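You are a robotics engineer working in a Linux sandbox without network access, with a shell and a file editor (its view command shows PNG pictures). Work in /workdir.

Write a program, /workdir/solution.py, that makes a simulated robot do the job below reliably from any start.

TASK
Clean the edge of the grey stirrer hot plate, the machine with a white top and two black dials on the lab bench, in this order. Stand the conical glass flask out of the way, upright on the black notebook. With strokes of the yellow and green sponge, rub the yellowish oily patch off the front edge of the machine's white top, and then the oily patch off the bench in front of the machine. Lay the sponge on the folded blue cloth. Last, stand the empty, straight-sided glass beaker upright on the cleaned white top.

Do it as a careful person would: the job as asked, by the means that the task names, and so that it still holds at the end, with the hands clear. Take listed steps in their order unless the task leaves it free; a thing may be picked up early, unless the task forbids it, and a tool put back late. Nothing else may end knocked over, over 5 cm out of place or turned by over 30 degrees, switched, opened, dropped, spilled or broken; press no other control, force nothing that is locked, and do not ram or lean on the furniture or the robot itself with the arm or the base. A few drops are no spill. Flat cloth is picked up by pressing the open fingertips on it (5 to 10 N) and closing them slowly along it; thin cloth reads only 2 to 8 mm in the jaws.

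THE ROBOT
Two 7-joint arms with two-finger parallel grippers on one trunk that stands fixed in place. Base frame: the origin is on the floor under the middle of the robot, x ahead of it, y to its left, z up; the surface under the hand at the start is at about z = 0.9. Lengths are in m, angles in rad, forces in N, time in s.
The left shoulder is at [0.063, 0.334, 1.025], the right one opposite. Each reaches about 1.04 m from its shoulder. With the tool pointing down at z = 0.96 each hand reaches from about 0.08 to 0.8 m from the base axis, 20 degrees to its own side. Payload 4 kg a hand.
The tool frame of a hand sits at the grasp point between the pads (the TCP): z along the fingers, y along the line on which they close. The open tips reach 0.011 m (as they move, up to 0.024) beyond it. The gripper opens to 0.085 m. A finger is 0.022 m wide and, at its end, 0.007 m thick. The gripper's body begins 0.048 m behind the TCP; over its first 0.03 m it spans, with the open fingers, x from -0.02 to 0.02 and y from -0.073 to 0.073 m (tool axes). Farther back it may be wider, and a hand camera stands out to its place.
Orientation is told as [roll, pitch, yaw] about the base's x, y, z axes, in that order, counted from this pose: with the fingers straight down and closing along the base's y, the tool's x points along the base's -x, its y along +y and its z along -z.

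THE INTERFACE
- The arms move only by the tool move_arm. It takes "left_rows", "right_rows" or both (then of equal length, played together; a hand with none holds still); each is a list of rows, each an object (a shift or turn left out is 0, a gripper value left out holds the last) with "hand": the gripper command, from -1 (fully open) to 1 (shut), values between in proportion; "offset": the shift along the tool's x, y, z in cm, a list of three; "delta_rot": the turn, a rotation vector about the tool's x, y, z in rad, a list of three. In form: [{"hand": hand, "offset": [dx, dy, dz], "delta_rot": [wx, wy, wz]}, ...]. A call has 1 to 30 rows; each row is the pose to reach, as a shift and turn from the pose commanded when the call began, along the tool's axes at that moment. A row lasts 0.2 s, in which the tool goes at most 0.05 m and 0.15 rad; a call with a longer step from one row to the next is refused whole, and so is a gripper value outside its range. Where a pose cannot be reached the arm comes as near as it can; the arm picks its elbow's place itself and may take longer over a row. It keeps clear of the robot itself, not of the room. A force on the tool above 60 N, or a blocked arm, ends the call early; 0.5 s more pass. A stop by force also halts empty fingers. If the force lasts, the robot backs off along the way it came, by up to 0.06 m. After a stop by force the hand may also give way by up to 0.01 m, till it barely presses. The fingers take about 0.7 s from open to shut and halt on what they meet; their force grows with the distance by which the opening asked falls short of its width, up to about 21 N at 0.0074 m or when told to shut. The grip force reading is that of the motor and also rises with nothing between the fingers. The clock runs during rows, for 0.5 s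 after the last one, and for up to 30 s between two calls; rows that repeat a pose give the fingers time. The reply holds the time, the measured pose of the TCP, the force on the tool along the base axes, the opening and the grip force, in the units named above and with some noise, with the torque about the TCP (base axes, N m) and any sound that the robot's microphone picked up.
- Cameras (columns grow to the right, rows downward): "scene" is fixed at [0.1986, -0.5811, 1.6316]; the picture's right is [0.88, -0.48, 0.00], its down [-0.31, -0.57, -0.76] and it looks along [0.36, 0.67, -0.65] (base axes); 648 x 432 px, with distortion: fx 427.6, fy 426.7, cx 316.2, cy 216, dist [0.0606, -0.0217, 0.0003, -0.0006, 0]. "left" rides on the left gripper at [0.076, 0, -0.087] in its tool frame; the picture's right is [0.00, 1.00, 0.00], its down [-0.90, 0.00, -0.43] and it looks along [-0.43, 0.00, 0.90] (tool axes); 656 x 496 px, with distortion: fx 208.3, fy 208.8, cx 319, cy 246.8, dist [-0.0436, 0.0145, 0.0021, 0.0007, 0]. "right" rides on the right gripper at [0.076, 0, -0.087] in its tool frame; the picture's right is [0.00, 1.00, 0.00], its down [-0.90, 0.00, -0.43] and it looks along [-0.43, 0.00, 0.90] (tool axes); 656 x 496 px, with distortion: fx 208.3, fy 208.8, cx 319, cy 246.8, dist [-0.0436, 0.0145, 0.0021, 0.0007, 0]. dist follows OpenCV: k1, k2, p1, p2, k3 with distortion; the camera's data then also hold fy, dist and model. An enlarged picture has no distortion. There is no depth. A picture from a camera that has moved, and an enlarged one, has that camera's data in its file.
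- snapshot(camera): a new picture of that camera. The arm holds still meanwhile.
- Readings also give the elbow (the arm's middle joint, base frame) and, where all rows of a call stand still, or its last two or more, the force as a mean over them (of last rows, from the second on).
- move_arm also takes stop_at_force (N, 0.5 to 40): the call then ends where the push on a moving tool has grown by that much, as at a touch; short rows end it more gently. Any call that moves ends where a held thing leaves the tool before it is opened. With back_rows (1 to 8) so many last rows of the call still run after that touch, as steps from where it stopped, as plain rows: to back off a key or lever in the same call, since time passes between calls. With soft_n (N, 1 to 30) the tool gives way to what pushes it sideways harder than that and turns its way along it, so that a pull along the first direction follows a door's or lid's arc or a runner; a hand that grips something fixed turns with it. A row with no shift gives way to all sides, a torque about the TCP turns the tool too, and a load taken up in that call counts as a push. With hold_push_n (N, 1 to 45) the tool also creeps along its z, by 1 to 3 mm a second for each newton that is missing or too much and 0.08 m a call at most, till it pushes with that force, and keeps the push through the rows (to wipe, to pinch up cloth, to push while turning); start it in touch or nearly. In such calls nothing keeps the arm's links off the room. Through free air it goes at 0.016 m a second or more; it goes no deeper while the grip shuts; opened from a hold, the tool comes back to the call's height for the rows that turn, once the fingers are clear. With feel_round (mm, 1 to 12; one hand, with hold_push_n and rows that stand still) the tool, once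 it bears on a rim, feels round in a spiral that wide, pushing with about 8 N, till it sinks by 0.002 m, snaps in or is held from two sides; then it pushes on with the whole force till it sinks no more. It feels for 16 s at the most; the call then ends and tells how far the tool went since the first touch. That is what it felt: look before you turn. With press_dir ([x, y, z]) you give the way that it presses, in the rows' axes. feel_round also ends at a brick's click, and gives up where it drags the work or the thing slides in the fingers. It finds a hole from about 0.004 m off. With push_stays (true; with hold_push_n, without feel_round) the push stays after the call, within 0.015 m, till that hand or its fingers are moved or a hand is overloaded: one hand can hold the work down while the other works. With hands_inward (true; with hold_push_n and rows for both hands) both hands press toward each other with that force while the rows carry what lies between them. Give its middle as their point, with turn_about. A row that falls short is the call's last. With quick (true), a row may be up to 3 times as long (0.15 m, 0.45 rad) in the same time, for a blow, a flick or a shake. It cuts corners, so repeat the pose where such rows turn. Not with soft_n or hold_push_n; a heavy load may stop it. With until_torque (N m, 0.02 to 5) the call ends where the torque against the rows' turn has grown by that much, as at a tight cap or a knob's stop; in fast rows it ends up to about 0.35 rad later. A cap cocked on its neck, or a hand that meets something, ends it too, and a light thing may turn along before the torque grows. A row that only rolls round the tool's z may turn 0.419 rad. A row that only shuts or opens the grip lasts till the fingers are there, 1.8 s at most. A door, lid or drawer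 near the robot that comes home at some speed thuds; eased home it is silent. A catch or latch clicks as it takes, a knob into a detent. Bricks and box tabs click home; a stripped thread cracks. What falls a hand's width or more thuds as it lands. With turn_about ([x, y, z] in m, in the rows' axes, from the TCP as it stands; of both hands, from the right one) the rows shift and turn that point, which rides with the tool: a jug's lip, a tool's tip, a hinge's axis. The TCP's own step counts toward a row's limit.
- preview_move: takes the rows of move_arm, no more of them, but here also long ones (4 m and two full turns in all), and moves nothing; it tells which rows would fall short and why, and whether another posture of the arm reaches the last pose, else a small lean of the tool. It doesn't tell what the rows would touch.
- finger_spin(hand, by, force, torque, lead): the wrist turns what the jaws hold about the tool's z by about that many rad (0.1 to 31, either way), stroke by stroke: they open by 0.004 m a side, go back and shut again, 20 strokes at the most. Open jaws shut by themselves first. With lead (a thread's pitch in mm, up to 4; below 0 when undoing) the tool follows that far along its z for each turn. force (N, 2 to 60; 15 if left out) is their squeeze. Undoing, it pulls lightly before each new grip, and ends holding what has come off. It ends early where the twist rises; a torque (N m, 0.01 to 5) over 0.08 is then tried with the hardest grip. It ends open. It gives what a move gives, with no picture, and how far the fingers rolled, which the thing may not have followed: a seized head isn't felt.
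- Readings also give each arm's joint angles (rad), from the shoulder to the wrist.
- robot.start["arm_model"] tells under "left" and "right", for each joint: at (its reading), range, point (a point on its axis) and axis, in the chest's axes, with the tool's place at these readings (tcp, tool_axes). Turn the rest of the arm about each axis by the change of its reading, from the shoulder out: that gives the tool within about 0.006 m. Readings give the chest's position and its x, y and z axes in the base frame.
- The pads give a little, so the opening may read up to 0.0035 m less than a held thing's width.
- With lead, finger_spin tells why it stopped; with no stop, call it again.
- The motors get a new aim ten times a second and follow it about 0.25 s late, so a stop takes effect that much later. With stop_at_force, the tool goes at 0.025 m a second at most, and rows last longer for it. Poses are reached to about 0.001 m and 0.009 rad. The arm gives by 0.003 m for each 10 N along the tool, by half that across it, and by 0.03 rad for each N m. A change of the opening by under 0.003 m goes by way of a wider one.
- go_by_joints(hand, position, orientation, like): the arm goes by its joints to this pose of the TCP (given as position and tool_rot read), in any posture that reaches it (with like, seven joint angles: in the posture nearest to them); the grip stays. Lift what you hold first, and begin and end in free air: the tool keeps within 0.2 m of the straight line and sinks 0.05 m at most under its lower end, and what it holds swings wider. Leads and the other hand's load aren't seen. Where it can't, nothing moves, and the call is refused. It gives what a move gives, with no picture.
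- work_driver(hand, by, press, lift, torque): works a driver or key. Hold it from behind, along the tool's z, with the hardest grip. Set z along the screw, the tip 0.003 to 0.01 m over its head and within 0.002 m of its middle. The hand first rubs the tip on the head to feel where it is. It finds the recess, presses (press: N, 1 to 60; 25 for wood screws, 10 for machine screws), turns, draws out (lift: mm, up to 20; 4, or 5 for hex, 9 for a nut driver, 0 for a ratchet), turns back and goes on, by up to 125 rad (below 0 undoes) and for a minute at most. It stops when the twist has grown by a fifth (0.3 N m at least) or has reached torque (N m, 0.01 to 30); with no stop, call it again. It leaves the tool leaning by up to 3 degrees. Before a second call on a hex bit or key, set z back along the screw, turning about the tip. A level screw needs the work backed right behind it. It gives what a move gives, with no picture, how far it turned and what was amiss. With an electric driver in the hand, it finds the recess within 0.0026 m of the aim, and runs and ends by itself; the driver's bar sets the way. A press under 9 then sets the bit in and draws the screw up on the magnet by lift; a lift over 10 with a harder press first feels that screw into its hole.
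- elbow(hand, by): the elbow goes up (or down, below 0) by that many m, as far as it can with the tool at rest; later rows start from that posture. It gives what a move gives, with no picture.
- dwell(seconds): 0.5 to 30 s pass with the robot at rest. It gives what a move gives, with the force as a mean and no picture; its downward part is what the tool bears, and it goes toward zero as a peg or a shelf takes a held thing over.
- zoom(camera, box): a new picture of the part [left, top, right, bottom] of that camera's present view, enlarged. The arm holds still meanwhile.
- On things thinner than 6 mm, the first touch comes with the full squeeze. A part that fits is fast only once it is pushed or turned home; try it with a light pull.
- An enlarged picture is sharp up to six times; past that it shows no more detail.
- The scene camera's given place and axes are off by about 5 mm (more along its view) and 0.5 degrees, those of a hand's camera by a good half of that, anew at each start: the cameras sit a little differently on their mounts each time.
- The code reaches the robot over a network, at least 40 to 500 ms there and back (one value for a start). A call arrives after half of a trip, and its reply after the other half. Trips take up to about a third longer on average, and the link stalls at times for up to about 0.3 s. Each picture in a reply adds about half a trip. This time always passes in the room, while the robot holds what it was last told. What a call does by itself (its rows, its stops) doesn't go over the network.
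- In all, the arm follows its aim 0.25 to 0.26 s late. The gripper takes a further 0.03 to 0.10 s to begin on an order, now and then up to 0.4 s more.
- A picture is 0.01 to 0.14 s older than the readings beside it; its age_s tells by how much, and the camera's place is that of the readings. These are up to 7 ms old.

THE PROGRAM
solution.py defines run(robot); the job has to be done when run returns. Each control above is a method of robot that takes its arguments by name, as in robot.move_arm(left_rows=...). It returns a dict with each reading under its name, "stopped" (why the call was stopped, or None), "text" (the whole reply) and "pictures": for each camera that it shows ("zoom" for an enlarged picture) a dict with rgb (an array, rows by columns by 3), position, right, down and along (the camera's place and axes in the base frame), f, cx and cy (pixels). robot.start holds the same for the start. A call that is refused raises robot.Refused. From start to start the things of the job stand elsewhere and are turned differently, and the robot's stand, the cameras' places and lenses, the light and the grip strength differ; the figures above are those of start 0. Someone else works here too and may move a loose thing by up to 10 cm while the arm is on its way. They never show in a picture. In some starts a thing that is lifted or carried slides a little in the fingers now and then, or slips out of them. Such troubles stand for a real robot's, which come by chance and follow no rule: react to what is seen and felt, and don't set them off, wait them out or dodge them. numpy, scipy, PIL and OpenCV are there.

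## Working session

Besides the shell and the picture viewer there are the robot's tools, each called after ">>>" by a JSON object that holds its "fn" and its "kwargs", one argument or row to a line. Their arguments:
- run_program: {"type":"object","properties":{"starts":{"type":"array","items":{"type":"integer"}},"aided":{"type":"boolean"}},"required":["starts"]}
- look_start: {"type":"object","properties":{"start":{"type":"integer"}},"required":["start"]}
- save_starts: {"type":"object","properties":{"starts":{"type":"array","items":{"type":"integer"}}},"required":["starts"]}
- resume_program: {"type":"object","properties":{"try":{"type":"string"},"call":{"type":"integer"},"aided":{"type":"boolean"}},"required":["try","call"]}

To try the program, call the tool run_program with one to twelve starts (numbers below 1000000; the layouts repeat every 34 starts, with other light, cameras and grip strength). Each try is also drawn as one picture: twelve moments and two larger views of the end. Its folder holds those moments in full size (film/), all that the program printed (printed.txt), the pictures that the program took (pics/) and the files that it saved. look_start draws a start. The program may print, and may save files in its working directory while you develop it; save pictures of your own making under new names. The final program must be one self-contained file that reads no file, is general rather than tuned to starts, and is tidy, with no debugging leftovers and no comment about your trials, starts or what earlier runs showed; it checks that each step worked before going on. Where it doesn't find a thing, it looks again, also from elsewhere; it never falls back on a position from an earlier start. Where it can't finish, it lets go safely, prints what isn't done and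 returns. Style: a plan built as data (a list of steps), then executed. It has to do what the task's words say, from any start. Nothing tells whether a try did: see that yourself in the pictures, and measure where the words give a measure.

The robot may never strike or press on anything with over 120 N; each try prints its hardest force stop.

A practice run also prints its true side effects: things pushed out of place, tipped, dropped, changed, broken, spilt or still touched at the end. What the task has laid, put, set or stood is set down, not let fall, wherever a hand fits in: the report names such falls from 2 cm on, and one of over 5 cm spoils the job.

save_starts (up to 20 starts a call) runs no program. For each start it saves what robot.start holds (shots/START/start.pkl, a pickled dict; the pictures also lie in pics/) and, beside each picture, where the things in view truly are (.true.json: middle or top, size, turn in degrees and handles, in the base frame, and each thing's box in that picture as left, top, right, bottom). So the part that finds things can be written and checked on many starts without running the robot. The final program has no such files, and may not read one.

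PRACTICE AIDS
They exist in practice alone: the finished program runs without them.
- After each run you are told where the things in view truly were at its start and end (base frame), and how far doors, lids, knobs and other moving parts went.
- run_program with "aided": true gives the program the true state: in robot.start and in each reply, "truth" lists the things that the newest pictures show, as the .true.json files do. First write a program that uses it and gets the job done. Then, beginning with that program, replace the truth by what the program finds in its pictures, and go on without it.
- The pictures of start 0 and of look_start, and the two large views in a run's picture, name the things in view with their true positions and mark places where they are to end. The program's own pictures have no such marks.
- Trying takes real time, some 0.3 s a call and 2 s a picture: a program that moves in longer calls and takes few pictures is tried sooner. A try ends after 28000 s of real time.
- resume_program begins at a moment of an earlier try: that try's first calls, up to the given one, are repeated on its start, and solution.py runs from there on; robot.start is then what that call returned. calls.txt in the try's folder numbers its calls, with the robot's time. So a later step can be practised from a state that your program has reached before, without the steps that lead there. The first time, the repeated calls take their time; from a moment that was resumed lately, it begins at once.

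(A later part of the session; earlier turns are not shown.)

```bash
cd /workdir; ls dev; wc -l dev/src.py dev/src_018.py solution.py; sed -n 1,420p dev/src.py
```

```text
aided.py
aided_run.py
base.py
c1.py
c2.py
c3.py
e1.py
e2.py
e3.py
e4.py
e5.py
e6.py
e7.py
e8.py
e9.py
ed.py
g.py
geo.py
jt.py
l1.py
m1.png
m2.png
mont.py
oilv.py
p1.py
p2.py
p3.py
s1.py
s2.py
sm.py
src.py
src_018.py
stage.py
t2.py
tab.py
v.py
vis.py
wrap.py
  1300 dev/src.py
  1236 dev/src_018.py
  1400 solution.py
  3936 total
"""Clean the front edge of the stirrer hot plate.

Things are found by matching their outlines and colours in top-down views made from the camera
pictures. A hand pose is [x, y, z, heading, lean]: the fingers lean from straight down toward the
heading, and the hand camera rides on that side, so that it looks about straight down.
Lengths are in m, angles in rad and forces in N.
"""
from collections import namedtuple
from itertools import product

import cv2
import numpy as np
from scipy.signal import fftconvolve
from scipy.spatial.transform import Rotation


class Setback(Exception):
    """A step did not work; it may be tried again."""


# ------------------------------------------------------------------------------------ the things

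BENCH = 0.9
WORK_MIDDLE, WORK_HALF = (0.55, -0.03), (0.37, 0.52)

# Where a thing is: its middle, the height of the surface under it (a slab's own top), its turn.
Place = namedtuple("Place", "xy z yaw")
# The same for a glass on its side; yaw is the way that its mouth points.
Lying = namedtuple("Lying", "xy z yaw")
# A flat rectangle with a level top.
Slab = namedtuple("Slab", "name size top colour")
# Glassware. circles: (height, radius) of what shows from above, the rim first; profile: (height,
# radius) of the cylinders that enclose it; spout: how far that stands out from the rim.
Glass = namedtuple("Glass", "name hand circles profile spout grip_height grip_width leans")
Sponge = namedtuple("Sponge", "name hand size height grip_height grip_width lean hang")
# An obstacle: an upright box with rounded corners.
Block = namedtuple("Block", "xy half yaw radius top")

WHITE_TOP = Slab("white top", (0.174, 0.174), BENCH + 0.100, "white")
NOTEBOOK = Slab("notebook", (0.152, 0.210), BENCH + 0.013, "dark")
CLOTH = Slab("blue cloth", (0.158, 0.158), BENCH + 0.020, "blue")
FLASK = Glass("flask", "right",
              circles=((0.144, 0.0175), (0.002, 0.0305), (0.012, 0.0405)),
              profile=((0.045, 0.042), (0.085, 0.034), (0.145, 0.024)),
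              spout=0.0, grip_height=0.125, grip_width=0.036, leans=(0.65, 0.8, 0.95))
BEAKER = Glass("beaker", "left",
               circles=((0.094, 0.0342), (0.002, 0.0275), (0.002, 0.033)),
               profile=((0.095, 0.038),),
               spout=0.0038, grip_height=0.067, grip_width=0.0685, leans=(0.25, 0.35))
GLASSES = (FLASK, BEAKER)
SPONGE = Sponge("sponge", "right", size=(0.09, 0.06), height=0.032,
                grip_height=0.028, grip_width=0.03, lean=0.45, hang=0.037)

MACHINE_HALF, MACHINE_SHIFT = (0.136, 0.1), 0.015    # its body, which juts out before the white top
DIALS_HALF, DIALS_SHIFT, DIALS_HEIGHT = (0.015, 0.065), 0.16, 0.07
PAN_RADIUS, PAN_HEIGHT, BALANCE_HALF, BALANCE_HEIGHT = 0.045, 0.1, (0.09, 0.11), 0.31
CYLINDER_FOOT, CYLINDER_RADIUS, CYLINDER_HEIGHT = 0.03, 0.022, 0.25
SPECK_AREA = 1e-4                                    # the bench's own brown specks are smaller


# -------------------------------------------------------------------------------------- geometry

UP = np.array([0.0, 0.0, 1.0])


def unit(angle):
    return np.array([np.cos(angle), np.sin(angle)])


def wrap(angle, period=2 * np.pi):
    return (angle + period / 2) % period - period / 2


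def distance(a, b):
    """Level distance between points, places' middles or poses."""
    return np.linalg.norm(np.asarray(a)[..., :2] - np.asarray(b)[..., :2], axis=-1)


def outside(xy, middle, half, yaw):
    """How far points lie outside a rectangle (below 0 inside it)."""
    over = np.abs((xy - middle) @ np.array([unit(yaw), unit(yaw + np.pi / 2)]).T) - half
    return np.linalg.norm(np.maximum(over, 0), axis=-1) + np.minimum(over.max(-1), 0)


def round_outline(xy, heights, radius):
    """Points on level circles round one upright axis."""
    return [(*(xy + radius * unit(angle)), z) for angle in np.arange(0, 6.2, 0.4) for z in heights]


def pose_at(xy, z, heading, lean):
    return np.array([xy[0], xy[1], z, heading, lean], float)


def axes(pose):
    """The tool's x, y and z as columns."""
    ahead = np.append(unit(pose[3]), 0.0)
    cos, sin = unit(pose[4])
    return np.column_stack([cos * ahead + sin * UP, [ahead[1], -ahead[0], 0], sin * ahead - cos * UP])


def at_height(pose, z):
    return pose_at(pose, z, pose[3], pose[4])


def backed(pose, by):
    """The pose drawn back along the fingers."""
    return np.append(pose[:3] - by * axes(pose)[:, 2], pose[3:])


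def in_steps(way, pace, turn=0.125):
    """Poses along a way, without its first, at most one pace and one turn apart."""
    steps = []
    for a, b in zip(way, way[1:]):
        count = max(np.linalg.norm(b[:3] - a[:3]) / pace, np.linalg.norm(b[3:] - a[3:]) / turn, 1)
        steps += list(np.linspace(a, b, int(np.ceil(count)) + 1)[1:])
    return steps


# ---------------------------------------------------------------------------------------- seeing

def blur(image, sigma):
    return cv2.GaussianBlur(image, (0, 0), sigma)


def disc(radius, cell):
    size = 2 * int(round(radius / cell)) + 1
    return cv2.getStructuringElement(cv2.MORPH_ELLIPSE, (size, size))


def blobs(mask):
    """The connected parts of a mask, the largest first."""
    count, labels, stats, _ = cv2.connectedComponentsWithStats(np.uint8(mask))
    order = sorted(range(1, count), key=lambda k: -stats[k, cv2.CC_STAT_AREA])
    return [labels == k for k in order[:20]]


def colour_cast(rgb):
    """A camera's gain on each colour, given that most of the lab is grey."""
    samples = cv2.resize(rgb, None, fx=0.25, fy=0.25, interpolation=cv2.INTER_AREA).reshape(-1, 3)
    samples = samples[(samples.min(1) > 30) & (samples.max(1) < 245)]
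    return np.median(samples / samples.mean(1, keepdims=True), 0) if len(samples) else np.ones(3)


class Grid:
    """Square cells on a level plane."""

    def __init__(self, middle, half, cell):
        counts = np.ceil(np.broadcast_to(half, 2) / cell).astype(int)
        ticks = [middle[k] + cell * np.arange(-n, n + 1) for k, n in enumerate(counts)]
        self.xy = np.stack(np.meshgrid(*ticks, indexing="ij"), -1)
        self.cell = cell

    def peak(self, score):
        at = np.unravel_index(np.argmax(score), score.shape)
        return self.xy[at], float(score[at])

    def opened(self, mask, radius):
        return cv2.morphologyEx(mask.astype(np.uint8), cv2.MORPH_OPEN, disc(radius, self.cell)) > 0

    def grown(self, values, radius):
        return cv2.dilate(values.astype(np.float32), disc(radius, self.cell))


class View:
    """A picture with its camera. hand: "open" or "holding" for a camera that rides on a hand."""

    def __init__(self, picture, hand=None, cast=None):
        self.picture, self.hand = picture, hand
        self.cast = colour_cast(picture["rgb"]) if cast is None else cast
        self.eye = np.asarray(picture["position"], float)
        self.slack = 0.004 if hand else 0.009

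    def pixels(self, points):
        pic = self.picture
        rays = np.asarray(points, float) - self.eye
        depth = np.maximum(rays @ pic["along"], 1e-3)
        x, y = rays @ pic["right"] / depth, rays @ pic["down"] / depth
        if pic.get("dist") is not None:
            k1, k2, p1, p2, k3 = pic["dist"]
            r = np.minimum(x * x + y * y, 6.0)
            gain = 1 + r * (k1 + r * (k2 + r * k3))
            x, y = (x * gain + 2 * p1 * x * y + p2 * (r + 2 * x * x),
                    y * gain + 2 * p2 * x * y + p1 * (r + 2 * y * y))
        uv = [pic["cx"] + pic["f"] * x, pic["cy"] + pic.get("fy", pic["f"]) * y]
        return np.stack(uv, -1).astype(np.float32)

    def shows(self, uv):
        """Which pixels lie in the picture, clear of the camera's own hand and its load."""
        pic = self.picture
        rows, columns = pic["rgb"].shape[:2]
        u, v = uv[..., 0], uv[..., 1]
        seen = (u > 1) & (u < columns - 2) & (v > 1) & (v < rows - 2)
        x, y = np.abs(u - pic["cx"]) / pic["f"], (v - pic["cy"]) / pic["f"]
        if self.hand == "open":
            seen &= (y < 0.13 + 0.6 * np.maximum(x - 0.5, 0)) | ((x < 0.29) & (y < 0.55))
        elif self.hand == "holding":
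            seen &= y < np.where(x < 0.3, -0.05, 0.05 + 0.6 * (x - 0.3))
        return seen

    def from_above(self, grid, z):
        """The log colours of a grid's cells at a height, and which cells are in view."""
        points = np.dstack([grid.xy, np.full(grid.xy.shape[:2], z)])
        uv = self.pixels(points)
        rgb = (self.picture["rgb"] / self.cast).astype(np.float32)
        per_cell = self.picture["f"] * grid.cell / np.linalg.norm(points.mean((0, 1)) - self.eye)
        if per_cell > 1.3:
            rgb = blur(rgb, 0.4 * per_cell)
        flat = cv2.remap(rgb, uv, None, cv2.INTER_LINEAR, borderMode=cv2.BORDER_REPLICATE)
        return np.log(flat + 15), self.shows(uv)


def edges(tone):
    """Edges as complex numbers: twice their normal's angle, and a size near 1 where they are clear."""
    gx, gy = cv2.Scharr(tone, -1, 0, 1) / 32, cv2.Scharr(tone, -1, 1, 0) / 32
    real, imag, power = (blur(part.mean(2), 0.8)
                         for part in (gx * gx - gy * gy, 2 * gx * gy, gx * gx + gy * gy))
    return (real + 1j * imag) / (power + 0.012 ** 2)


def circle_pattern(radius, cell):
    points = Grid((0, 0), radius + 3 * cell, cell).xy @ [1, 1j]
    weight = np.exp(-0.5 * ((np.abs(points) - radius) / (0.7 * cell)) ** 2)
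    return weight / weight.sum() * np.exp(-2j * np.angle(points))


def rectangle_patterns(size, yaw, cell):
    """A rectangle's outline and its face."""
    points = Grid((0, 0), np.hypot(*size) / 2 + 3 * cell, cell).xy @ [1, 1j] * np.exp(-1j * yaw)
    u, v = np.abs(points.real) - size[0] / 2, np.abs(points.imag) - size[1] / 2
    weight = np.exp(-0.5 * (np.maximum(u, v) / (0.8 * cell)) ** 2)
    face = np.maximum(u, v) < 0
    return weight / weight.sum() * np.where(u > v, 1, -1) * np.exp(-2j * yaw), face / face.sum()


def match(field, pattern):
    return fftconvolve(field.astype(np.complex64), pattern.astype(np.complex64), "same").real


def coloured(tone, colour):
    red, green, blue = np.moveaxis(tone, -1, 0)
    if colour == "blue":
        return (blue - red > 0.4) & (blue - green > 0.2)
    if colour == "green":
        return (green - red > 0.19) & (green - blue > 0.15)
    if colour == "yellow":
        return (np.minimum(red, green) - blue > 0.35) & (green - red < 0.25)
    plain = np.ptp(tone, axis=-1) < 0.35
    return plain & ((green > np.log(125)) if colour == "white" else (green < np.log(165)))


def find_slab(views, slab, before=None):
    """The place where outline and colour fit a slab best in all views, or None. The place where
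    it was before is given up only for a clearly better one."""
    grid = Grid(before.xy, 0.25, 0.004) if before else Grid(WORK_MIDDLE, WORK_HALF, 0.004)
    favour = 1 + 0.4 * (distance(grid.xy, before.xy) < 0.018) if before else 1
    layers = []
    for view in views:
        tone, seen = view.from_above(grid, slab.top)
        layers.append((edges(tone) * seen, coloured(tone, slab.colour) & seen, seen, view.slack))
    alike, in_view = (np.sum([layer[k] for layer in layers], 0) for k in (1, 2))
    best, place = 0.2, None
    for yaw in np.radians(np.arange(-45, 45 if slab.size[0] == slab.size[1] else 135, 3)):
        outline, face = rectangle_patterns(slab.size, yaw, grid.cell)
        fit = sum(grid.grown(match(field, outline), slack) for field, _, _, slack in layers)
        cover = match(in_view, face)
        xy, score = grid.peak(favour * blur(fit / (cover + 0.5) * match(alike, face) / (cover + 0.01), 0.8))
        if score > best:
            best, place = score, Place(xy, slab.top, yaw)
    return place


def circles_fit(view, grid, circles, z):
    """How well level circles above each cell show, the first counting double; and how much of
    them is in view."""
    weights = np.array([2.0] + [1.0] * (len(circles) - 1))
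    fit = cover = 0.0
    for weight, (height, radius) in zip(weights / weights.sum(), circles):
        tone, seen = view.from_above(grid, z + height)
        pattern = circle_pattern(radius, grid.cell)
        fit = fit + weight * match(edges(tone) * seen, pattern)
        cover = cover + weight * match(seen, np.abs(pattern))
    return fit, cover


def circles_vote(views, grid, circles, z):
    fits = [circles_fit(view, grid, circles, z) for view in views]
    total = sum(grid.grown(fit, view.slack) for view, (fit, _) in zip(views, fits))
    return blur(total / (sum(cover for _, cover in fits) + 0.7), 1.0)


def measure_glass(view, glass, near):
    """The exact place of an upright glass in an enlarged picture (yaw: its spout), or None."""
    grid = Grid(near.xy, 0.066, 0.0008)
    close = distance(grid.xy, near.xy) < 0.02
    fits = {kind: circles_fit(view, grid, kind.circles, near.z)[0] * close for kind in GLASSES}
    xy, score = grid.peak(fits[glass])
    if score < 0.5 or any(fit.max() > score + 0.1 for fit in fits.values()):
        return None
    height, radius = glass.circles[0]
    field = edges(view.from_above(grid, near.z + height)[0])
    rim = sum(match(field, circle_pattern(radius + more, grid.cell)) for more in (-0.002, 0, 0.002))
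    xy, _ = grid.peak(rim * (distance(grid.xy, xy) < 0.003))
    return Place(xy, near.z, spout_angle(field, grid, xy, glass) if glass.spout else 0.0)


def spout_angle(field, grid, xy, glass):
    """The direction in which the rim's edges slant outward from both sides."""
    angles, flank = np.radians(np.arange(0, 360, 3)), np.linspace(0.07, 0.28, 12)
    bulge = glass.circles[0][1] + glass.spout * np.cos(flank / 0.36 * np.pi / 2) ** 2
    radii = bulge + np.linspace(-0.0025, 0.0025, 9)[:, None]
    slants = []
    for side in (1, -1):
        outward = np.exp(1j * (angles[:, None, None] + side * flank))
        cells = (radii * outward + (xy - grid.xy[0, 0]) @ [1, 1j]) / grid.cell
        i, j = (np.clip(np.rint(k).astype(int), 0, len(field) - 1) for k in (cells.real, cells.imag))
        slants.append(side * (field[i, j] / outward ** 2).imag.mean((1, 2)))
    return angles[np.argmax(np.minimum(*slants))]


def lying_guesses(views, glass, before):
    """Yields where the outline of a straight glass on its side shows best near its former place."""
    grid, (length, radius) = Grid(before.xy, 0.3, 0.0025), glass.circles[0]
    layers = [view.from_above(grid, BENCH + radius) for view in views]
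    fields = [edges(tone) * seen for tone, seen in layers]
    in_view = sum(1.0 * seen for _, seen in layers)
    yaws, votes = np.arange(0, np.pi, 0.1), []
    for yaw in yaws:
        outline, _ = rectangle_patterns((length, 2 * radius), yaw, grid.cell)
        fit = sum(grid.grown(match(field, outline), view.slack) for field, view in zip(fields, views))
        votes.append(blur(fit / (match(in_view, np.abs(outline)) + 0.7), 1.0))
    green = np.any([coloured(tone, "green") & seen for tone, seen in layers], 0)
    vote = np.max(votes, 0) * ~green
    for _ in range(3):
        xy, _ = grid.peak(vote)
        yield Lying(xy, BENCH, yaws[np.argmax(votes, 0).flat[np.argmax(vote)]])
        vote[distance(grid.xy, xy) < 0.03] = 0


def lying_curves(eye, glass, xy, yaw):
    """The curves along which a straight glass on its side shows edges: its circles and its flanks."""
    length, radius = glass.circles[0]
    middle = np.append(xy, BENCH + radius)
    frame = np.array([[*unit(yaw), 0], [*unit(yaw + np.pi / 2), 0], UP])
    sight, run = frame[1:] @ (eye - middle) @ [1, 1j], np.linspace(0, 1, 40)
    curves = [(height + 0 * run, r * np.exp(2j * np.pi * run)) for height, r in glass.circles]
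    for side in (1, -1):
        angle = np.angle(sight) + side * np.arccos(min(radius / abs(sight), 1))
        curves.append((length * run, radius * np.exp(1j * angle) + 0 * run))
    return middle + np.array([np.column_stack([h - length / 2, c.real, c.imag]) for h, c in curves]) @ frame


def measure_lying(view, glass, near):
    """The exact place of a straight glass on its side in an enlarged picture, or None."""
    scale = min(np.linalg.norm(view.eye - [*near.xy, near.z]) / view.picture["f"] / 0.0008, 1)
    small = cv2.resize(view.picture["rgb"], None, fx=scale, fy=scale, interpolation=cv2.INTER_AREA)
    field = edges(np.log(small + np.float32(15)))

    def fit(xy, yaw, step):
        shifts = Grid((0, 0), 5 * step, step)
        moves = np.pad(shifts.xy, ((0, 0), (0, 0), (0, 1)))[:, :, None, None]
        uv = view.pixels(lying_curves(view.eye, glass, xy, yaw) + moves)
        way, uv = np.diff(uv, axis=-2) @ [1j, 1], (uv[..., 1:, :] + uv[..., :-1, :]) / 2
        u, v = np.moveaxis(np.clip(uv * scale, 0, np.subtract(field.shape[::-1], 1)).astype(int), -1, 0)
        along = -(field[v, u] * np.exp(-2j * np.angle(way))).real * view.shows(uv)
        shift, score = shifts.peak(along.mean((2, 3)))
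        return score, Lying(xy + shift, near.z, yaw)

    ends = []
    for place in (near, near._replace(yaw=near.yaw + np.pi)):
        for step in (0.003, 0.0007):
            score, place = max((fit(place.xy, place.yaw + 18 * step * k, step) for k in range(-4, 5)),
                               key=lambda found: found[0])
        ends.append((score, place))
    score, place = max(ends, key=lambda found: found[0])
    DEBUG[:] = ends
    return place if score > 0.45 else None


DEBUG = []


def rim_sag(view, glass, pose):
    """How far under its proper height the rim of a glass between the fingers seems to be, or None."""
    grid = Grid(pose, 0.056, 0.001)
    height, radius = glass.circles[0]
    pattern, close = circle_pattern(radius + 0.002, grid.cell), distance(grid.xy, pose) < 0.014
    sags = np.arange(-0.009, 0.055, 0.003)
    rim = pose[2] - glass.grip_height + height
    fits = np.array([(match(edges(view.from_above(grid, rim - sag)[0]), pattern) * close).max()
                     for sag in sags])
    return sags[np.argmax(fits > min(0.86 * fits.max(), 0.76))] if fits.max() > 0.5 else None


def camera_skew(view, pose):
    """How far to one side the camera sees the middle between its own open fingers."""
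    tone = np.log(blur(view.picture["rgb"].astype(np.float32).mean(2), 0.8) + 15)
    across, along = np.meshgrid(np.arange(0.036, 0.056, 0.0004), np.arange(-0.035, 0.01, 0.001))

    def finger(y):
        uv = view.pixels(np.dstack([np.full_like(y, 0.011), y, along]) @ axes(pose).T + pose[:3])
        steps = np.sqrt(np.abs(np.diff(cv2.remap(tone, uv, None, cv2.INTER_LINEAR), axis=1)))
        return (steps - steps.mean()) / (steps.std() + 1e-6)

    likeness, shift = max(((finger(shift + across) * finger(shift - across)).mean(), shift)
                          for shift in np.arange(-0.01, 0.01, 0.00025))
    return (shift if likeness > 0.4 else 0.0) * axes(pose)[:2, 1]


def find_sponge(view, z):
    """The place of the sponge lying at a height, or None."""
    grid = Grid(WORK_MIDDLE, WORK_HALF, 0.0015)
    tone, seen = view.from_above(grid, z + SPONGE.height)
    green = coloured(tone, "green")
    for mask in (green, green | coloured(tone, "yellow")):
        for blob in blobs(grid.opened(mask & seen, 0.006)):
            corners = cv2.boxPoints(cv2.minAreaRect(grid.xy[blob].astype(np.float32) * 1000)) / 1000
            short, long = sorted(np.diff(corners[:3], axis=0), key=np.linalg.norm)
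            ratios = np.linalg.norm([long, short], axis=1) / SPONGE.size
            filled = blob.sum() * grid.cell ** 2 / np.prod(ratios * SPONGE.size)
            if 0.85 < ratios.min() and ratios.max() < 1.3 and filled > 0.8 and green[blob].mean() > 0.02:
```

```bash
cd /workdir; sed -n 420,860p dev/src.py
```

```text
            if 0.85 < ratios.min() and ratios.max() < 1.3 and filled > 0.8 and green[blob].mean() > 0.02:
                return Place(corners.mean(0).astype(float), z, float(np.arctan2(long[1], long[0])))
    return None


def sponge_sits_well(view, pose):
    """Whether the sponge's front half stands out of the fingers as it does in a good grip."""
    grid = Grid(pose, 0.08, 0.001)
    tone, _ = view.from_above(grid, pose[2] + SPONGE.height - SPONGE.grip_height)
    ahead = (grid.xy - pose[:2]) @ unit(pose[3])
    parts = blobs(grid.opened(coloured(tone, "green") & (ahead > 0.01), 0.003))
    if not parts:
        return False
    return parts[0].sum() * grid.cell ** 2 > 0.001 and 0.03 < ahead[parts[0]].max() < 0.063


def find_cylinder(views, cloth):
    """The middle of the tall measuring cylinder's small blue foot, or None."""
    grid = Grid(WORK_MIDDLE, WORK_HALF, 0.003)
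    radii = distance(Grid((0, 0), 2 * CYLINDER_FOOT, grid.cell).xy, (0, 0)) / CYLINDER_FOOT
    foot, around = radii < 0.9, (radii > 1.3) & (radii < 1.8)
    pattern = foot / foot.sum() - 3 * around / around.sum()
    layers = [view.from_above(grid, BENCH + 0.008) for view in views]
    blue = sum(1.0 * (coloured(tone, "blue") & seen) for tone, seen in layers)
    fit = match(blue / (sum(1.0 * seen for _, seen in layers) + 0.3), pattern)
    xy, score = grid.peak(fit * (outside(grid.xy, cloth.xy, np.divide(CLOTH.size, 2), cloth.yaw) > 0.015))
    return xy if score > 0.3 else None


def find_balance(views, white_top):
    """The middle of the balance's round pan, or None."""
    grid = Grid(white_top.xy, (0.25, 0.4), 0.0025)
    vote = circles_vote(views, grid, ((PAN_HEIGHT, PAN_RADIUS),), BENCH)
    for view in views:
        tone, seen = view.from_above(grid, BENCH + PAN_HEIGHT)
        vote[coloured(tone, "blue") & seen] = 0
    xy, score = grid.peak(vote * (distance(grid.xy, white_top.xy) > 0.2))
    return xy if score > 0.3 else None


def find_oil(view, grid, z, region):
    """The cells of a region that are yellower than the bare surface, and the cells examined."""
    tone, seen = view.from_above(grid, z)
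    tone = blur(tone, 1.0)
    region = region & seen & (grid.grown(grid.opened(coloured(tone, "green"), 0.003), 0.012) == 0)
    if not region.any():
        return region, region
    unlike = np.abs(tone[..., 1] - np.median(tone[..., 1][region])) > 0.5
    region = region & (grid.grown(grid.opened(unlike, 0.003), 0.003) == 0)
    yellow = tone[..., :2].min(2) - tone[..., 2]
    bare = np.percentile(yellow[region], 40) if region.any() else 0.0
    oil = np.zeros_like(region)
    for blob in blobs(grid.opened(region & (yellow - bare > 0.05), 0.002)):
        if blob.sum() * grid.cell ** 2 > SPECK_AREA:
            oil |= blob
    return oil, region


# ---------------------------------------------------------------------------------------- moving

OPEN = 0.085
UPPER_ARM, FOREARM = 0.421, 0.314
WRIST = 0.31                      # from the wrist joint to the TCP
WRIST_RANGE = (0.28, 0.715)       # from the shoulder to the wrist joint, at ease
WRIST_BEND = 1.98
SHOULDERS = {"left": np.array([0.063, 0.334, 1.025]), "right": np.array([0.063, -0.334, 1.025])}
# High poses from which a hand overlooks the bench, and the ones in which it is out of the other's way.
LOOKOUTS = {
    "left": np.array([[0.30, 0.35, 1.26, 0, 0.35], [0.40, 0.20, 1.27, 0, 0.4],
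                      [0.27, 0.22, 1.25, 0, 0.3]]),
    "right": np.array([[0.36, -0.10, 1.28, 0, 0.35], [0.48, -0.02, 1.27, 0, 0.45],
                       [0.36, -0.26, 1.26, 0, 0.35], [0.31, -0.05, 1.24, 0, 0.3]]),
}
RESTS = {"left": LOOKOUTS["left"][0], "right": np.array([0.38, -0.20, 1.28, 0, 0.55])}


def hand_balls(opening):
    """Balls (x, y, z, radius in the tool frame) that enclose the hand, its cameras and the wrist."""
    pad, knuckle = opening / 2 + 0.004, 0.043 + 0.13 * opening
    one_side = [(0.006, pad, 0.012, 0.006), (-0.006, pad, 0.012, 0.006), (0, pad, -0.01, 0.011),
                (0, pad + 0.01, -0.033, 0.015), (0, knuckle, -0.056, 0.018),
                (0, knuckle, -0.072, 0.021), (0.07, 0.025, -0.15, 0.028)]
    middle = [(0, 0, -0.075, 0.03), (0, 0, -0.11, 0.042), (0.078, 0, -0.099, 0.024),
              (-0.05, 0, -0.112, 0.027), (0, 0, -WRIST, 0.07)]
    wrist = [(0, 0, z, 0.047) for z in (-0.15, -0.19, -0.23, -0.27)]
    return np.array(one_side + [(x, -y, z, r) for x, y, z, r in one_side] + middle + wrist)


def clearance(poses, blocks, opening=OPEN, load=None, shifts=(0.0, 0.0)):
    """The least gap between obstacles and a hand with its load over some poses, for each level
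    shift of them."""
    balls = hand_balls(load.grip_width if load else opening)
    parts = []                    # x, y, z, radius as a ball, radius as a level disc
    for pose in poses:
        points = balls[:, :3] @ axes(pose).T + pose[:3]
        parts.append(np.column_stack([points, balls[:, 3], np.zeros(len(balls))]))
        if load is SPONGE:
            lobes = product(np.outer((-0.031, 0.031), unit(pose[3])),
                            np.outer((-0.014, 0.014), axes(pose)[:2, 1]))
            parts.append([(*(pose[:2] + a + b), pose[2] - load.hang, 0, 0.017) for a, b in lobes])
        elif load:
            parts.append([(*pose[:2], pose[2] - load.grip_height, 0, load.profile[0][1])])
    parts, least = np.vstack(parts), np.ones(np.shape(shifts)[:-1])
    xy = parts[:, :2] + np.expand_dims(shifts, -2)
    for block in blocks:
        beside = outside(xy, block.xy, block.half, block.yaw) - block.radius - parts[:, 4]
        above = parts[:, 2] - block.top
        gap = np.where((beside > 0) & (above > 0), np.hypot(beside, above), np.maximum(beside, above))
        least = np.minimum(least, (gap - parts[:, 3]).min(-1))
    return least


class Link:
    """The robot and its latest readings."""

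    def __init__(self, robot):
        self.robot, self.readings = robot, dict(robot.start)

    def call(self, control, **arguments):
        try:
            reply = getattr(self.robot, control)(**arguments)
        except self.robot.Refused as refusal:
            raise Setback(f"{control} was refused: {refusal}") from refusal
        self.readings.update(reply)
        return reply

    def picture(self, camera):
        return self.call("snapshot", camera=camera)["pictures"][camera]


class Arm:
    """One arm with its gripper and its camera."""

    def __init__(self, link, side):
        self.link, self.side, self.shoulder = link, side, SHOULDERS[side]
        self.load = None          # what it holds
        self.source = None        # the pose at which it took that
        self.first_sag = 0.0      # how the rim of a held glass showed when it was taken

    @property
    def pose(self):
        position = self.link.readings[self.side + "_position"]
        turn = Rotation.from_euler("xyz", self.link.readings[self.side + "_tool_rot"]).as_matrix()
        bearing = self.bearing(position)
        heading = bearing + wrap(np.arctan2(turn[0, 1], -turn[1, 1]) - bearing)
        return np.array([*position, heading, np.arctan2(-turn[2, 0], turn[2, 2])])

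    @property
    def opening(self):
        return self.link.readings[self.side + "_grip_width"]

    def bearing(self, xy):
        """The direction from the shoulder to a point: the heading that suits the wrist best."""
        return np.arctan2(xy[1] - self.shoulder[1], xy[0] - self.shoulder[0])

    def reaches(self, pose):
        """Whether the arm takes a pose at ease, with its elbow up."""
        wrist = backed(pose, WRIST)[:3]
        span = np.linalg.norm(wrist - self.shoulder)
        if not WRIST_RANGE[0] < span < WRIST_RANGE[1] or abs(pose[3] - self.bearing(pose)) > 2.2:
            return False
        slope = (np.arcsin((wrist[2] - self.shoulder[2]) / span)
                 - np.arccos((span ** 2 + FOREARM ** 2 - UPPER_ARM ** 2) / (2 * span * FOREARM)))
        forearm = np.append(np.cos(slope) * unit(self.bearing(wrist)), np.sin(slope))
        return forearm @ axes(pose)[:, 2] > np.cos(WRIST_BEND)

    def raised(self, pose, z):
        """A pose raised toward a height, as far as the arm reaches."""
        higher = (at_height(pose, level) for level in np.arange(z, pose[2], -0.02))
        return next(filter(self.reaches, higher), pose)

    def send(self, rows, **options):
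        """Plays rows; True if the touch that was asked for ended them."""
        stopped = self.link.call("move_arm", **{self.side + "_rows": rows}, **options)["stopped"]
        if not stopped:
            return False
        if "stop_at_force" in options and "as was asked" in stopped:
            return True
        raise Setback(stopped)

    def go(self, *way, pace=0.035, **options):
        """Moves through poses; True if a touch (stop_at_force) ended the move."""
        steps = in_steps([self.pose, *way], pace) + ([] if options else [way[-1]])
        for part in np.array_split(steps, int(np.ceil(len(steps) / 30))):
            readings = self.link.readings
            origin = np.array(readings[self.side + "_position"])
            tool = Rotation.from_euler("xyz", readings[self.side + "_tool_rot"]).as_matrix() * [-1, 1, -1]
            rows = [{"offset": (100 * (pose[:3] - origin) @ tool).tolist(),
                     "delta_rot": Rotation.from_matrix(tool.T @ axes(pose)).as_rotvec().tolist()}
                    for pose in part]
            if self.send(rows, **options):
                return True
            if np.linalg.norm(self.pose[:3] - part[-1][:3]) > 0.025:
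                raise Setback(f"the {self.side} hand fell short of its aim")
        return False

    def swing(self, goal):
        """Moves through free air in short hops, each to the posture with the elbow up. Left to
        itself on a long move, the elbow wanders round the shoulder till a joint is at its end."""
        mirror = -np.sign(self.shoulder[1])
        for pose in in_steps([self.pose, goal], 0.1, turn=0.6):
            bearing = self.bearing(backed(pose, WRIST))
            like = np.array(self.link.readings[self.side + "_joint angles"])
            like[[0, 2, 6]] = mirror * bearing, 0.0, mirror * (pose[3] - bearing)
            orientation = Rotation.from_matrix(axes(pose) * [-1, 1, -1]).as_euler("xyz")
            stopped = self.link.call("go_by_joints", hand=self.side, position=pose[:3].tolist(),
                                     orientation=orientation.tolist(), like=like.tolist())["stopped"]
            if stopped:
                raise Setback(stopped)

    def feel(self, pose, force=4.0, pace=0.005):
        """Moves slowly toward a pose; True if something was touched on the way."""
        return self.go(pose, pace=pace, stop_at_force=force)

    def grip(self, opening):
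        self.send([{"hand": float(np.clip(1 - 2 * opening / OPEN, -1, 1))}] * 3)

    def look(self):
        return View(self.link.picture(self.side), "holding" if self.load else "open")

    def zoom(self, view, xy, heights, radius):
        """An enlarged picture of an upright cylinder of space in a present view, or None."""
        uv = view.pixels(round_outline(xy, heights, radius))
        size = view.picture["rgb"].shape[1::-1]
        low, high = np.clip(uv.min(0), 0, size), np.clip(uv.max(0), 0, size)
        if (high - low).min() < 20:
            return None
        reply = self.link.call("zoom", camera=self.side, box=[int(k) for k in (*low, *high)])
        return View(reply["pictures"]["zoom"], view.hand, view.cast)


# --------------------------------------------------------------------------------------- the job

ROOM = 0.025          # the gap to obstacles that is aimed for
LEAST_ROOM = 0.004    # and the least that is accepted
CARRY_GAP = 0.025     # between a carried glass and the surfaces under it
HOVER = 0.08          # from a grasp back to the pose from which it is checked
RUB_FORCE = 6.0
STROKES = 8           # in each lane of one round of rubbing
SWEEP = (0.045, 0.015)    # half the length and half the width of the pinched sponge's sole
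ATTEMPTS = 5


class Job:
    """What is known of the bench, and the actions that the plan is made of."""

    def __init__(self, robot):
        self.link = Link(robot)
        self.arms = {side: Arm(self.link, side) for side in SHOULDERS}
        self.first_views = [View(robot.start["pictures"][side], "open") for side in SHOULDERS]
        self.places = {}          # thing: where it was last seen
        self.fixtures = []        # tall things that only stand in the way
        self.patches = {}         # surface: the cells on which oil has been seen

    # ---- what is where

    def surface_height(self, xy):
        height = np.full(np.shape(xy)[:-1], BENCH)
        for slab in (CLOTH, NOTEBOOK, WHITE_TOP):
            if slab in self.places:
                height = np.where(self.margin(xy, slab) > 0, slab.top, height)
        return height

    def margin(self, xy, slab):
        """How far points lie inside a slab's outline."""
        place = self.places[slab]
        return -outside(xy, place.xy, np.divide(slab.size, 2), place.yaw)

    def obstacles(self, *but):
        blocks = list(self.fixtures)
        if WHITE_TOP in self.places and WHITE_TOP not in but:
            xy, z, yaw = self.places[WHITE_TOP]
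            blocks += [Block(xy - MACHINE_SHIFT * unit(yaw), MACHINE_HALF, yaw, 0, z - 0.008),
                       Block(xy, np.divide(WHITE_TOP.size, 2), yaw, 0, z),
                       Block(xy - DIALS_SHIFT * unit(yaw), DIALS_HALF, yaw, 0, BENCH + DIALS_HEIGHT)]
        for glass in GLASSES:
            if glass in self.places and glass not in (*but, self.arms[glass.hand].load):
                xy, z, _ = self.places[glass]
                blocks += [Block(xy, (0, 0), 0, radius, z + height) for height, radius in glass.profile]
        return blocks

    def rests_on(self, thing, slab):
        """Whether a thing was last seen well within a slab's top."""
        xy, z, _ = self.places[thing]
        return z == slab.top and self.margin(xy, slab) > (0.035 if thing is SPONGE else thing.profile[0][1])

    def look(self):
        return {side: arm.look() for side, arm in self.arms.items()}

    def spot(self, thing, views, earlier=()):
        """Searches the whole bench for a thing in the hands' present views (side: view)."""
        if isinstance(thing, Slab):
            return find_slab([*views.values(), *earlier], thing, self.places.get(thing))
        if thing is SPONGE:
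            return next(filter(None, map(self.spot_sponge, [views[SPONGE.hand], *earlier])), None)
        for guess in self.guesses(thing, [*views.values(), *earlier]):
            height, radius = thing.circles[0]
            outline = round_outline(guess.xy, (guess.z, guess.z + height), radius)
            side = min(views, key=lambda s: distance(views[s].eye, guess.xy)
                       - views[s].shows(views[s].pixels(outline)).mean())
            place = self.examine(self.arms[side], views[side], thing, guess)
            if place:
                return place
        return None

    def guesses(self, glass, views):
        """Yields where a glass may stand: where it was, then where its circles show best."""
        if glass in self.places:
            yield self.places[glass]
        grid = Grid(WORK_MIDDLE, WORK_HALF, 0.0025)
        heights = self.surface_height(grid.xy)
        vote = sum(circles_vote(views, grid, glass.circles, z) * (heights == z) for z in np.unique(heights))
        for other in set(GLASSES) & set(self.places) - {glass}:
            vote[distance(grid.xy, self.places[other].xy) < 0.06] = 0
        for _ in range(3):
            xy, _ = grid.peak(vote)
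            vote[distance(grid.xy, xy) < 0.03] = 0
            yield Place(xy, float(self.surface_height(xy)), 0.0)

    def spot_sponge(self, view):
        for z in (BENCH, NOTEBOOK.top, CLOTH.top, WHITE_TOP.top):
            place = find_sponge(view, z)
            if place and self.surface_height(place.xy) == z:
                return place
        return None

    @staticmethod
    def examine(arm, view, glass, near):
        close = arm.zoom(view, near.xy, (near.z, near.z + glass.circles[0][0]), 0.055)
        return close and measure_glass(close, glass, near)

    def locate(self, thing, arm):
        """Finds a thing anew: from where the hands are, then from the arm's lookouts."""
        if isinstance(arm.load, Glass):
            arm = self.other(arm)
        for lookout in (None, *LOOKOUTS[arm.side]):
            if lookout is not None:
                self.travel(arm, lookout)
            place = self.spot(thing, self.look())
            if place:
                self.places[thing] = place
                return place
        raise Setback(f"the {thing.name} was not found")

    def still_there(self, slab, arm):
        """Looks for a slab where it was; False if it has had to be given another place."""
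        before = self.places[slab]
        for look in (arm.look, lambda: View(self.link.picture("scene"))):
            place = find_slab([look()], slab, before)
            if place and distance(place.xy, before.xy) < 0.025:
                return True
        self.locate(slab, arm)
        return False

    def survey(self):
        """Turns both cameras outward over the bench and finds everything on it."""
        for arm in self.arms.values():
            arm.go(LOOKOUTS[arm.side][0])
        views = self.look()
        every = [*views.values(), *self.first_views]
        things = (WHITE_TOP, NOTEBOOK, CLOTH, BEAKER, FLASK, SPONGE)
        for thing in things:
            place = self.spot(thing, views, self.first_views)
            if place:
                self.places[thing] = place
        for thing in things:
            if thing not in self.places:
                self.locate(thing, self.arms[getattr(thing, "hand", "right")])
        top = self.places[WHITE_TOP]
        tall = [Block(find_cylinder(every, self.places[CLOTH]), (0, 0), 0, CYLINDER_RADIUS, BENCH + CYLINDER_HEIGHT),
                Block(find_balance(every, top), BALANCE_HALF, top.yaw, 0, BENCH + BALANCE_HEIGHT)]
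        self.fixtures = [block for block in tall if block.xy is not None]

    # ---- getting about

    def other(self, arm):
        return next(each for each in self.arms.values() if each is not arm)

    def travel(self, arm, goal, pace=0.025):
        """Takes a hand to a pose, round the obstacles; the other hand makes way if it is free."""
        other = self.other(arm)
        if other.load is None and distance(goal, other.pose) < 0.3 and goal is not RESTS[arm.side]:
            self.rest(other.side)
        if distance(goal, other.pose) < 0.13:
            raise Setback(f"the {other.side} hand is in the way")
        for pose in self.route(arm, goal):
            if distance(pose, arm.pose) > 0.05 or abs(pose[3] - arm.pose[3]) > 0.3:
                arm.swing(pose)
            elif np.any(np.abs(pose - arm.pose) > (0.003, 0.003, 0.003, 0.02, 0.02)):
                arm.go(pose, pace=pace)

    def route(self, arm, goal):
        """The lowest and straightest way to a pose that keeps clear of the obstacles."""
        start, blocks = arm.pose, self.obstacles()
        wanted = min(ROOM, clearance([start, goal], blocks, arm.opening, arm.load)) - 0.003
        halfway, options = (start + goal) / 2, []
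        corners = (halfway, (start[0], goal[1]), (goal[0], start[1]))
        for rise, corner in product((0, 0.04, 0.08, 0.13, 0.18), corners):
            z = max(start[2], goal[2]) + rise
            way = [arm.raised(pose, z) for pose in (start, pose_at(corner, *halfway[2:]), goal)] + [goal]
            if options and not arm.reaches(way[1]):
                continue
            room = clearance(in_steps([start, *way], 0.015), blocks, arm.opening, arm.load)
            if room >= wanted:
                return way
            options.append((room, way))
        return max(options, key=lambda option: option[0])[1]

    @staticmethod
    def choose(arm, options, blocks, opening=OPEN, load=None):
        """Of (cost, poses) pairs, the poses in reach that best trade room against cost, or None."""
        best, choice = -np.inf, None
        for cost, poses in options:
            if ROOM - cost > best and all(arm.reaches(pose) for pose in poses):
                room = clearance([poses[0], *in_steps(poses, 0.02)], blocks, opening, load)
                if room >= LEAST_ROOM and min(room, ROOM) - cost > best:
                    best, choice = min(room, ROOM) - cost, poses
        return choice

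    def rest(self, side):
        """Takes a hand up and away from the things."""
        if np.abs(self.arms[side].pose - RESTS[side]).max() > 0.02:
            self.travel(self.arms[side], RESTS[side])

    @staticmethod
    def touch_down(arm, z):
        """Lowers a load till it bears, which is expected with the TCP at about a height."""
        target, last = at_height(arm.pose, z - 0.012), np.inf
        while arm.feel(target, force=3.0, pace=0.0025):
            if arm.pose[2] < z + 0.004 or arm.pose[2] > last - 0.003:
                return True
            last = arm.pose[2]
        return False

    @staticmethod
    def release(arm):
        """Opens gently and draws the fingers back."""
        arm.grip(min(OPEN, arm.opening + 0.008))
        arm.load = None
        arm.grip(OPEN)
        arm.go(backed(arm.pose, HOVER), pace=0.015)
```

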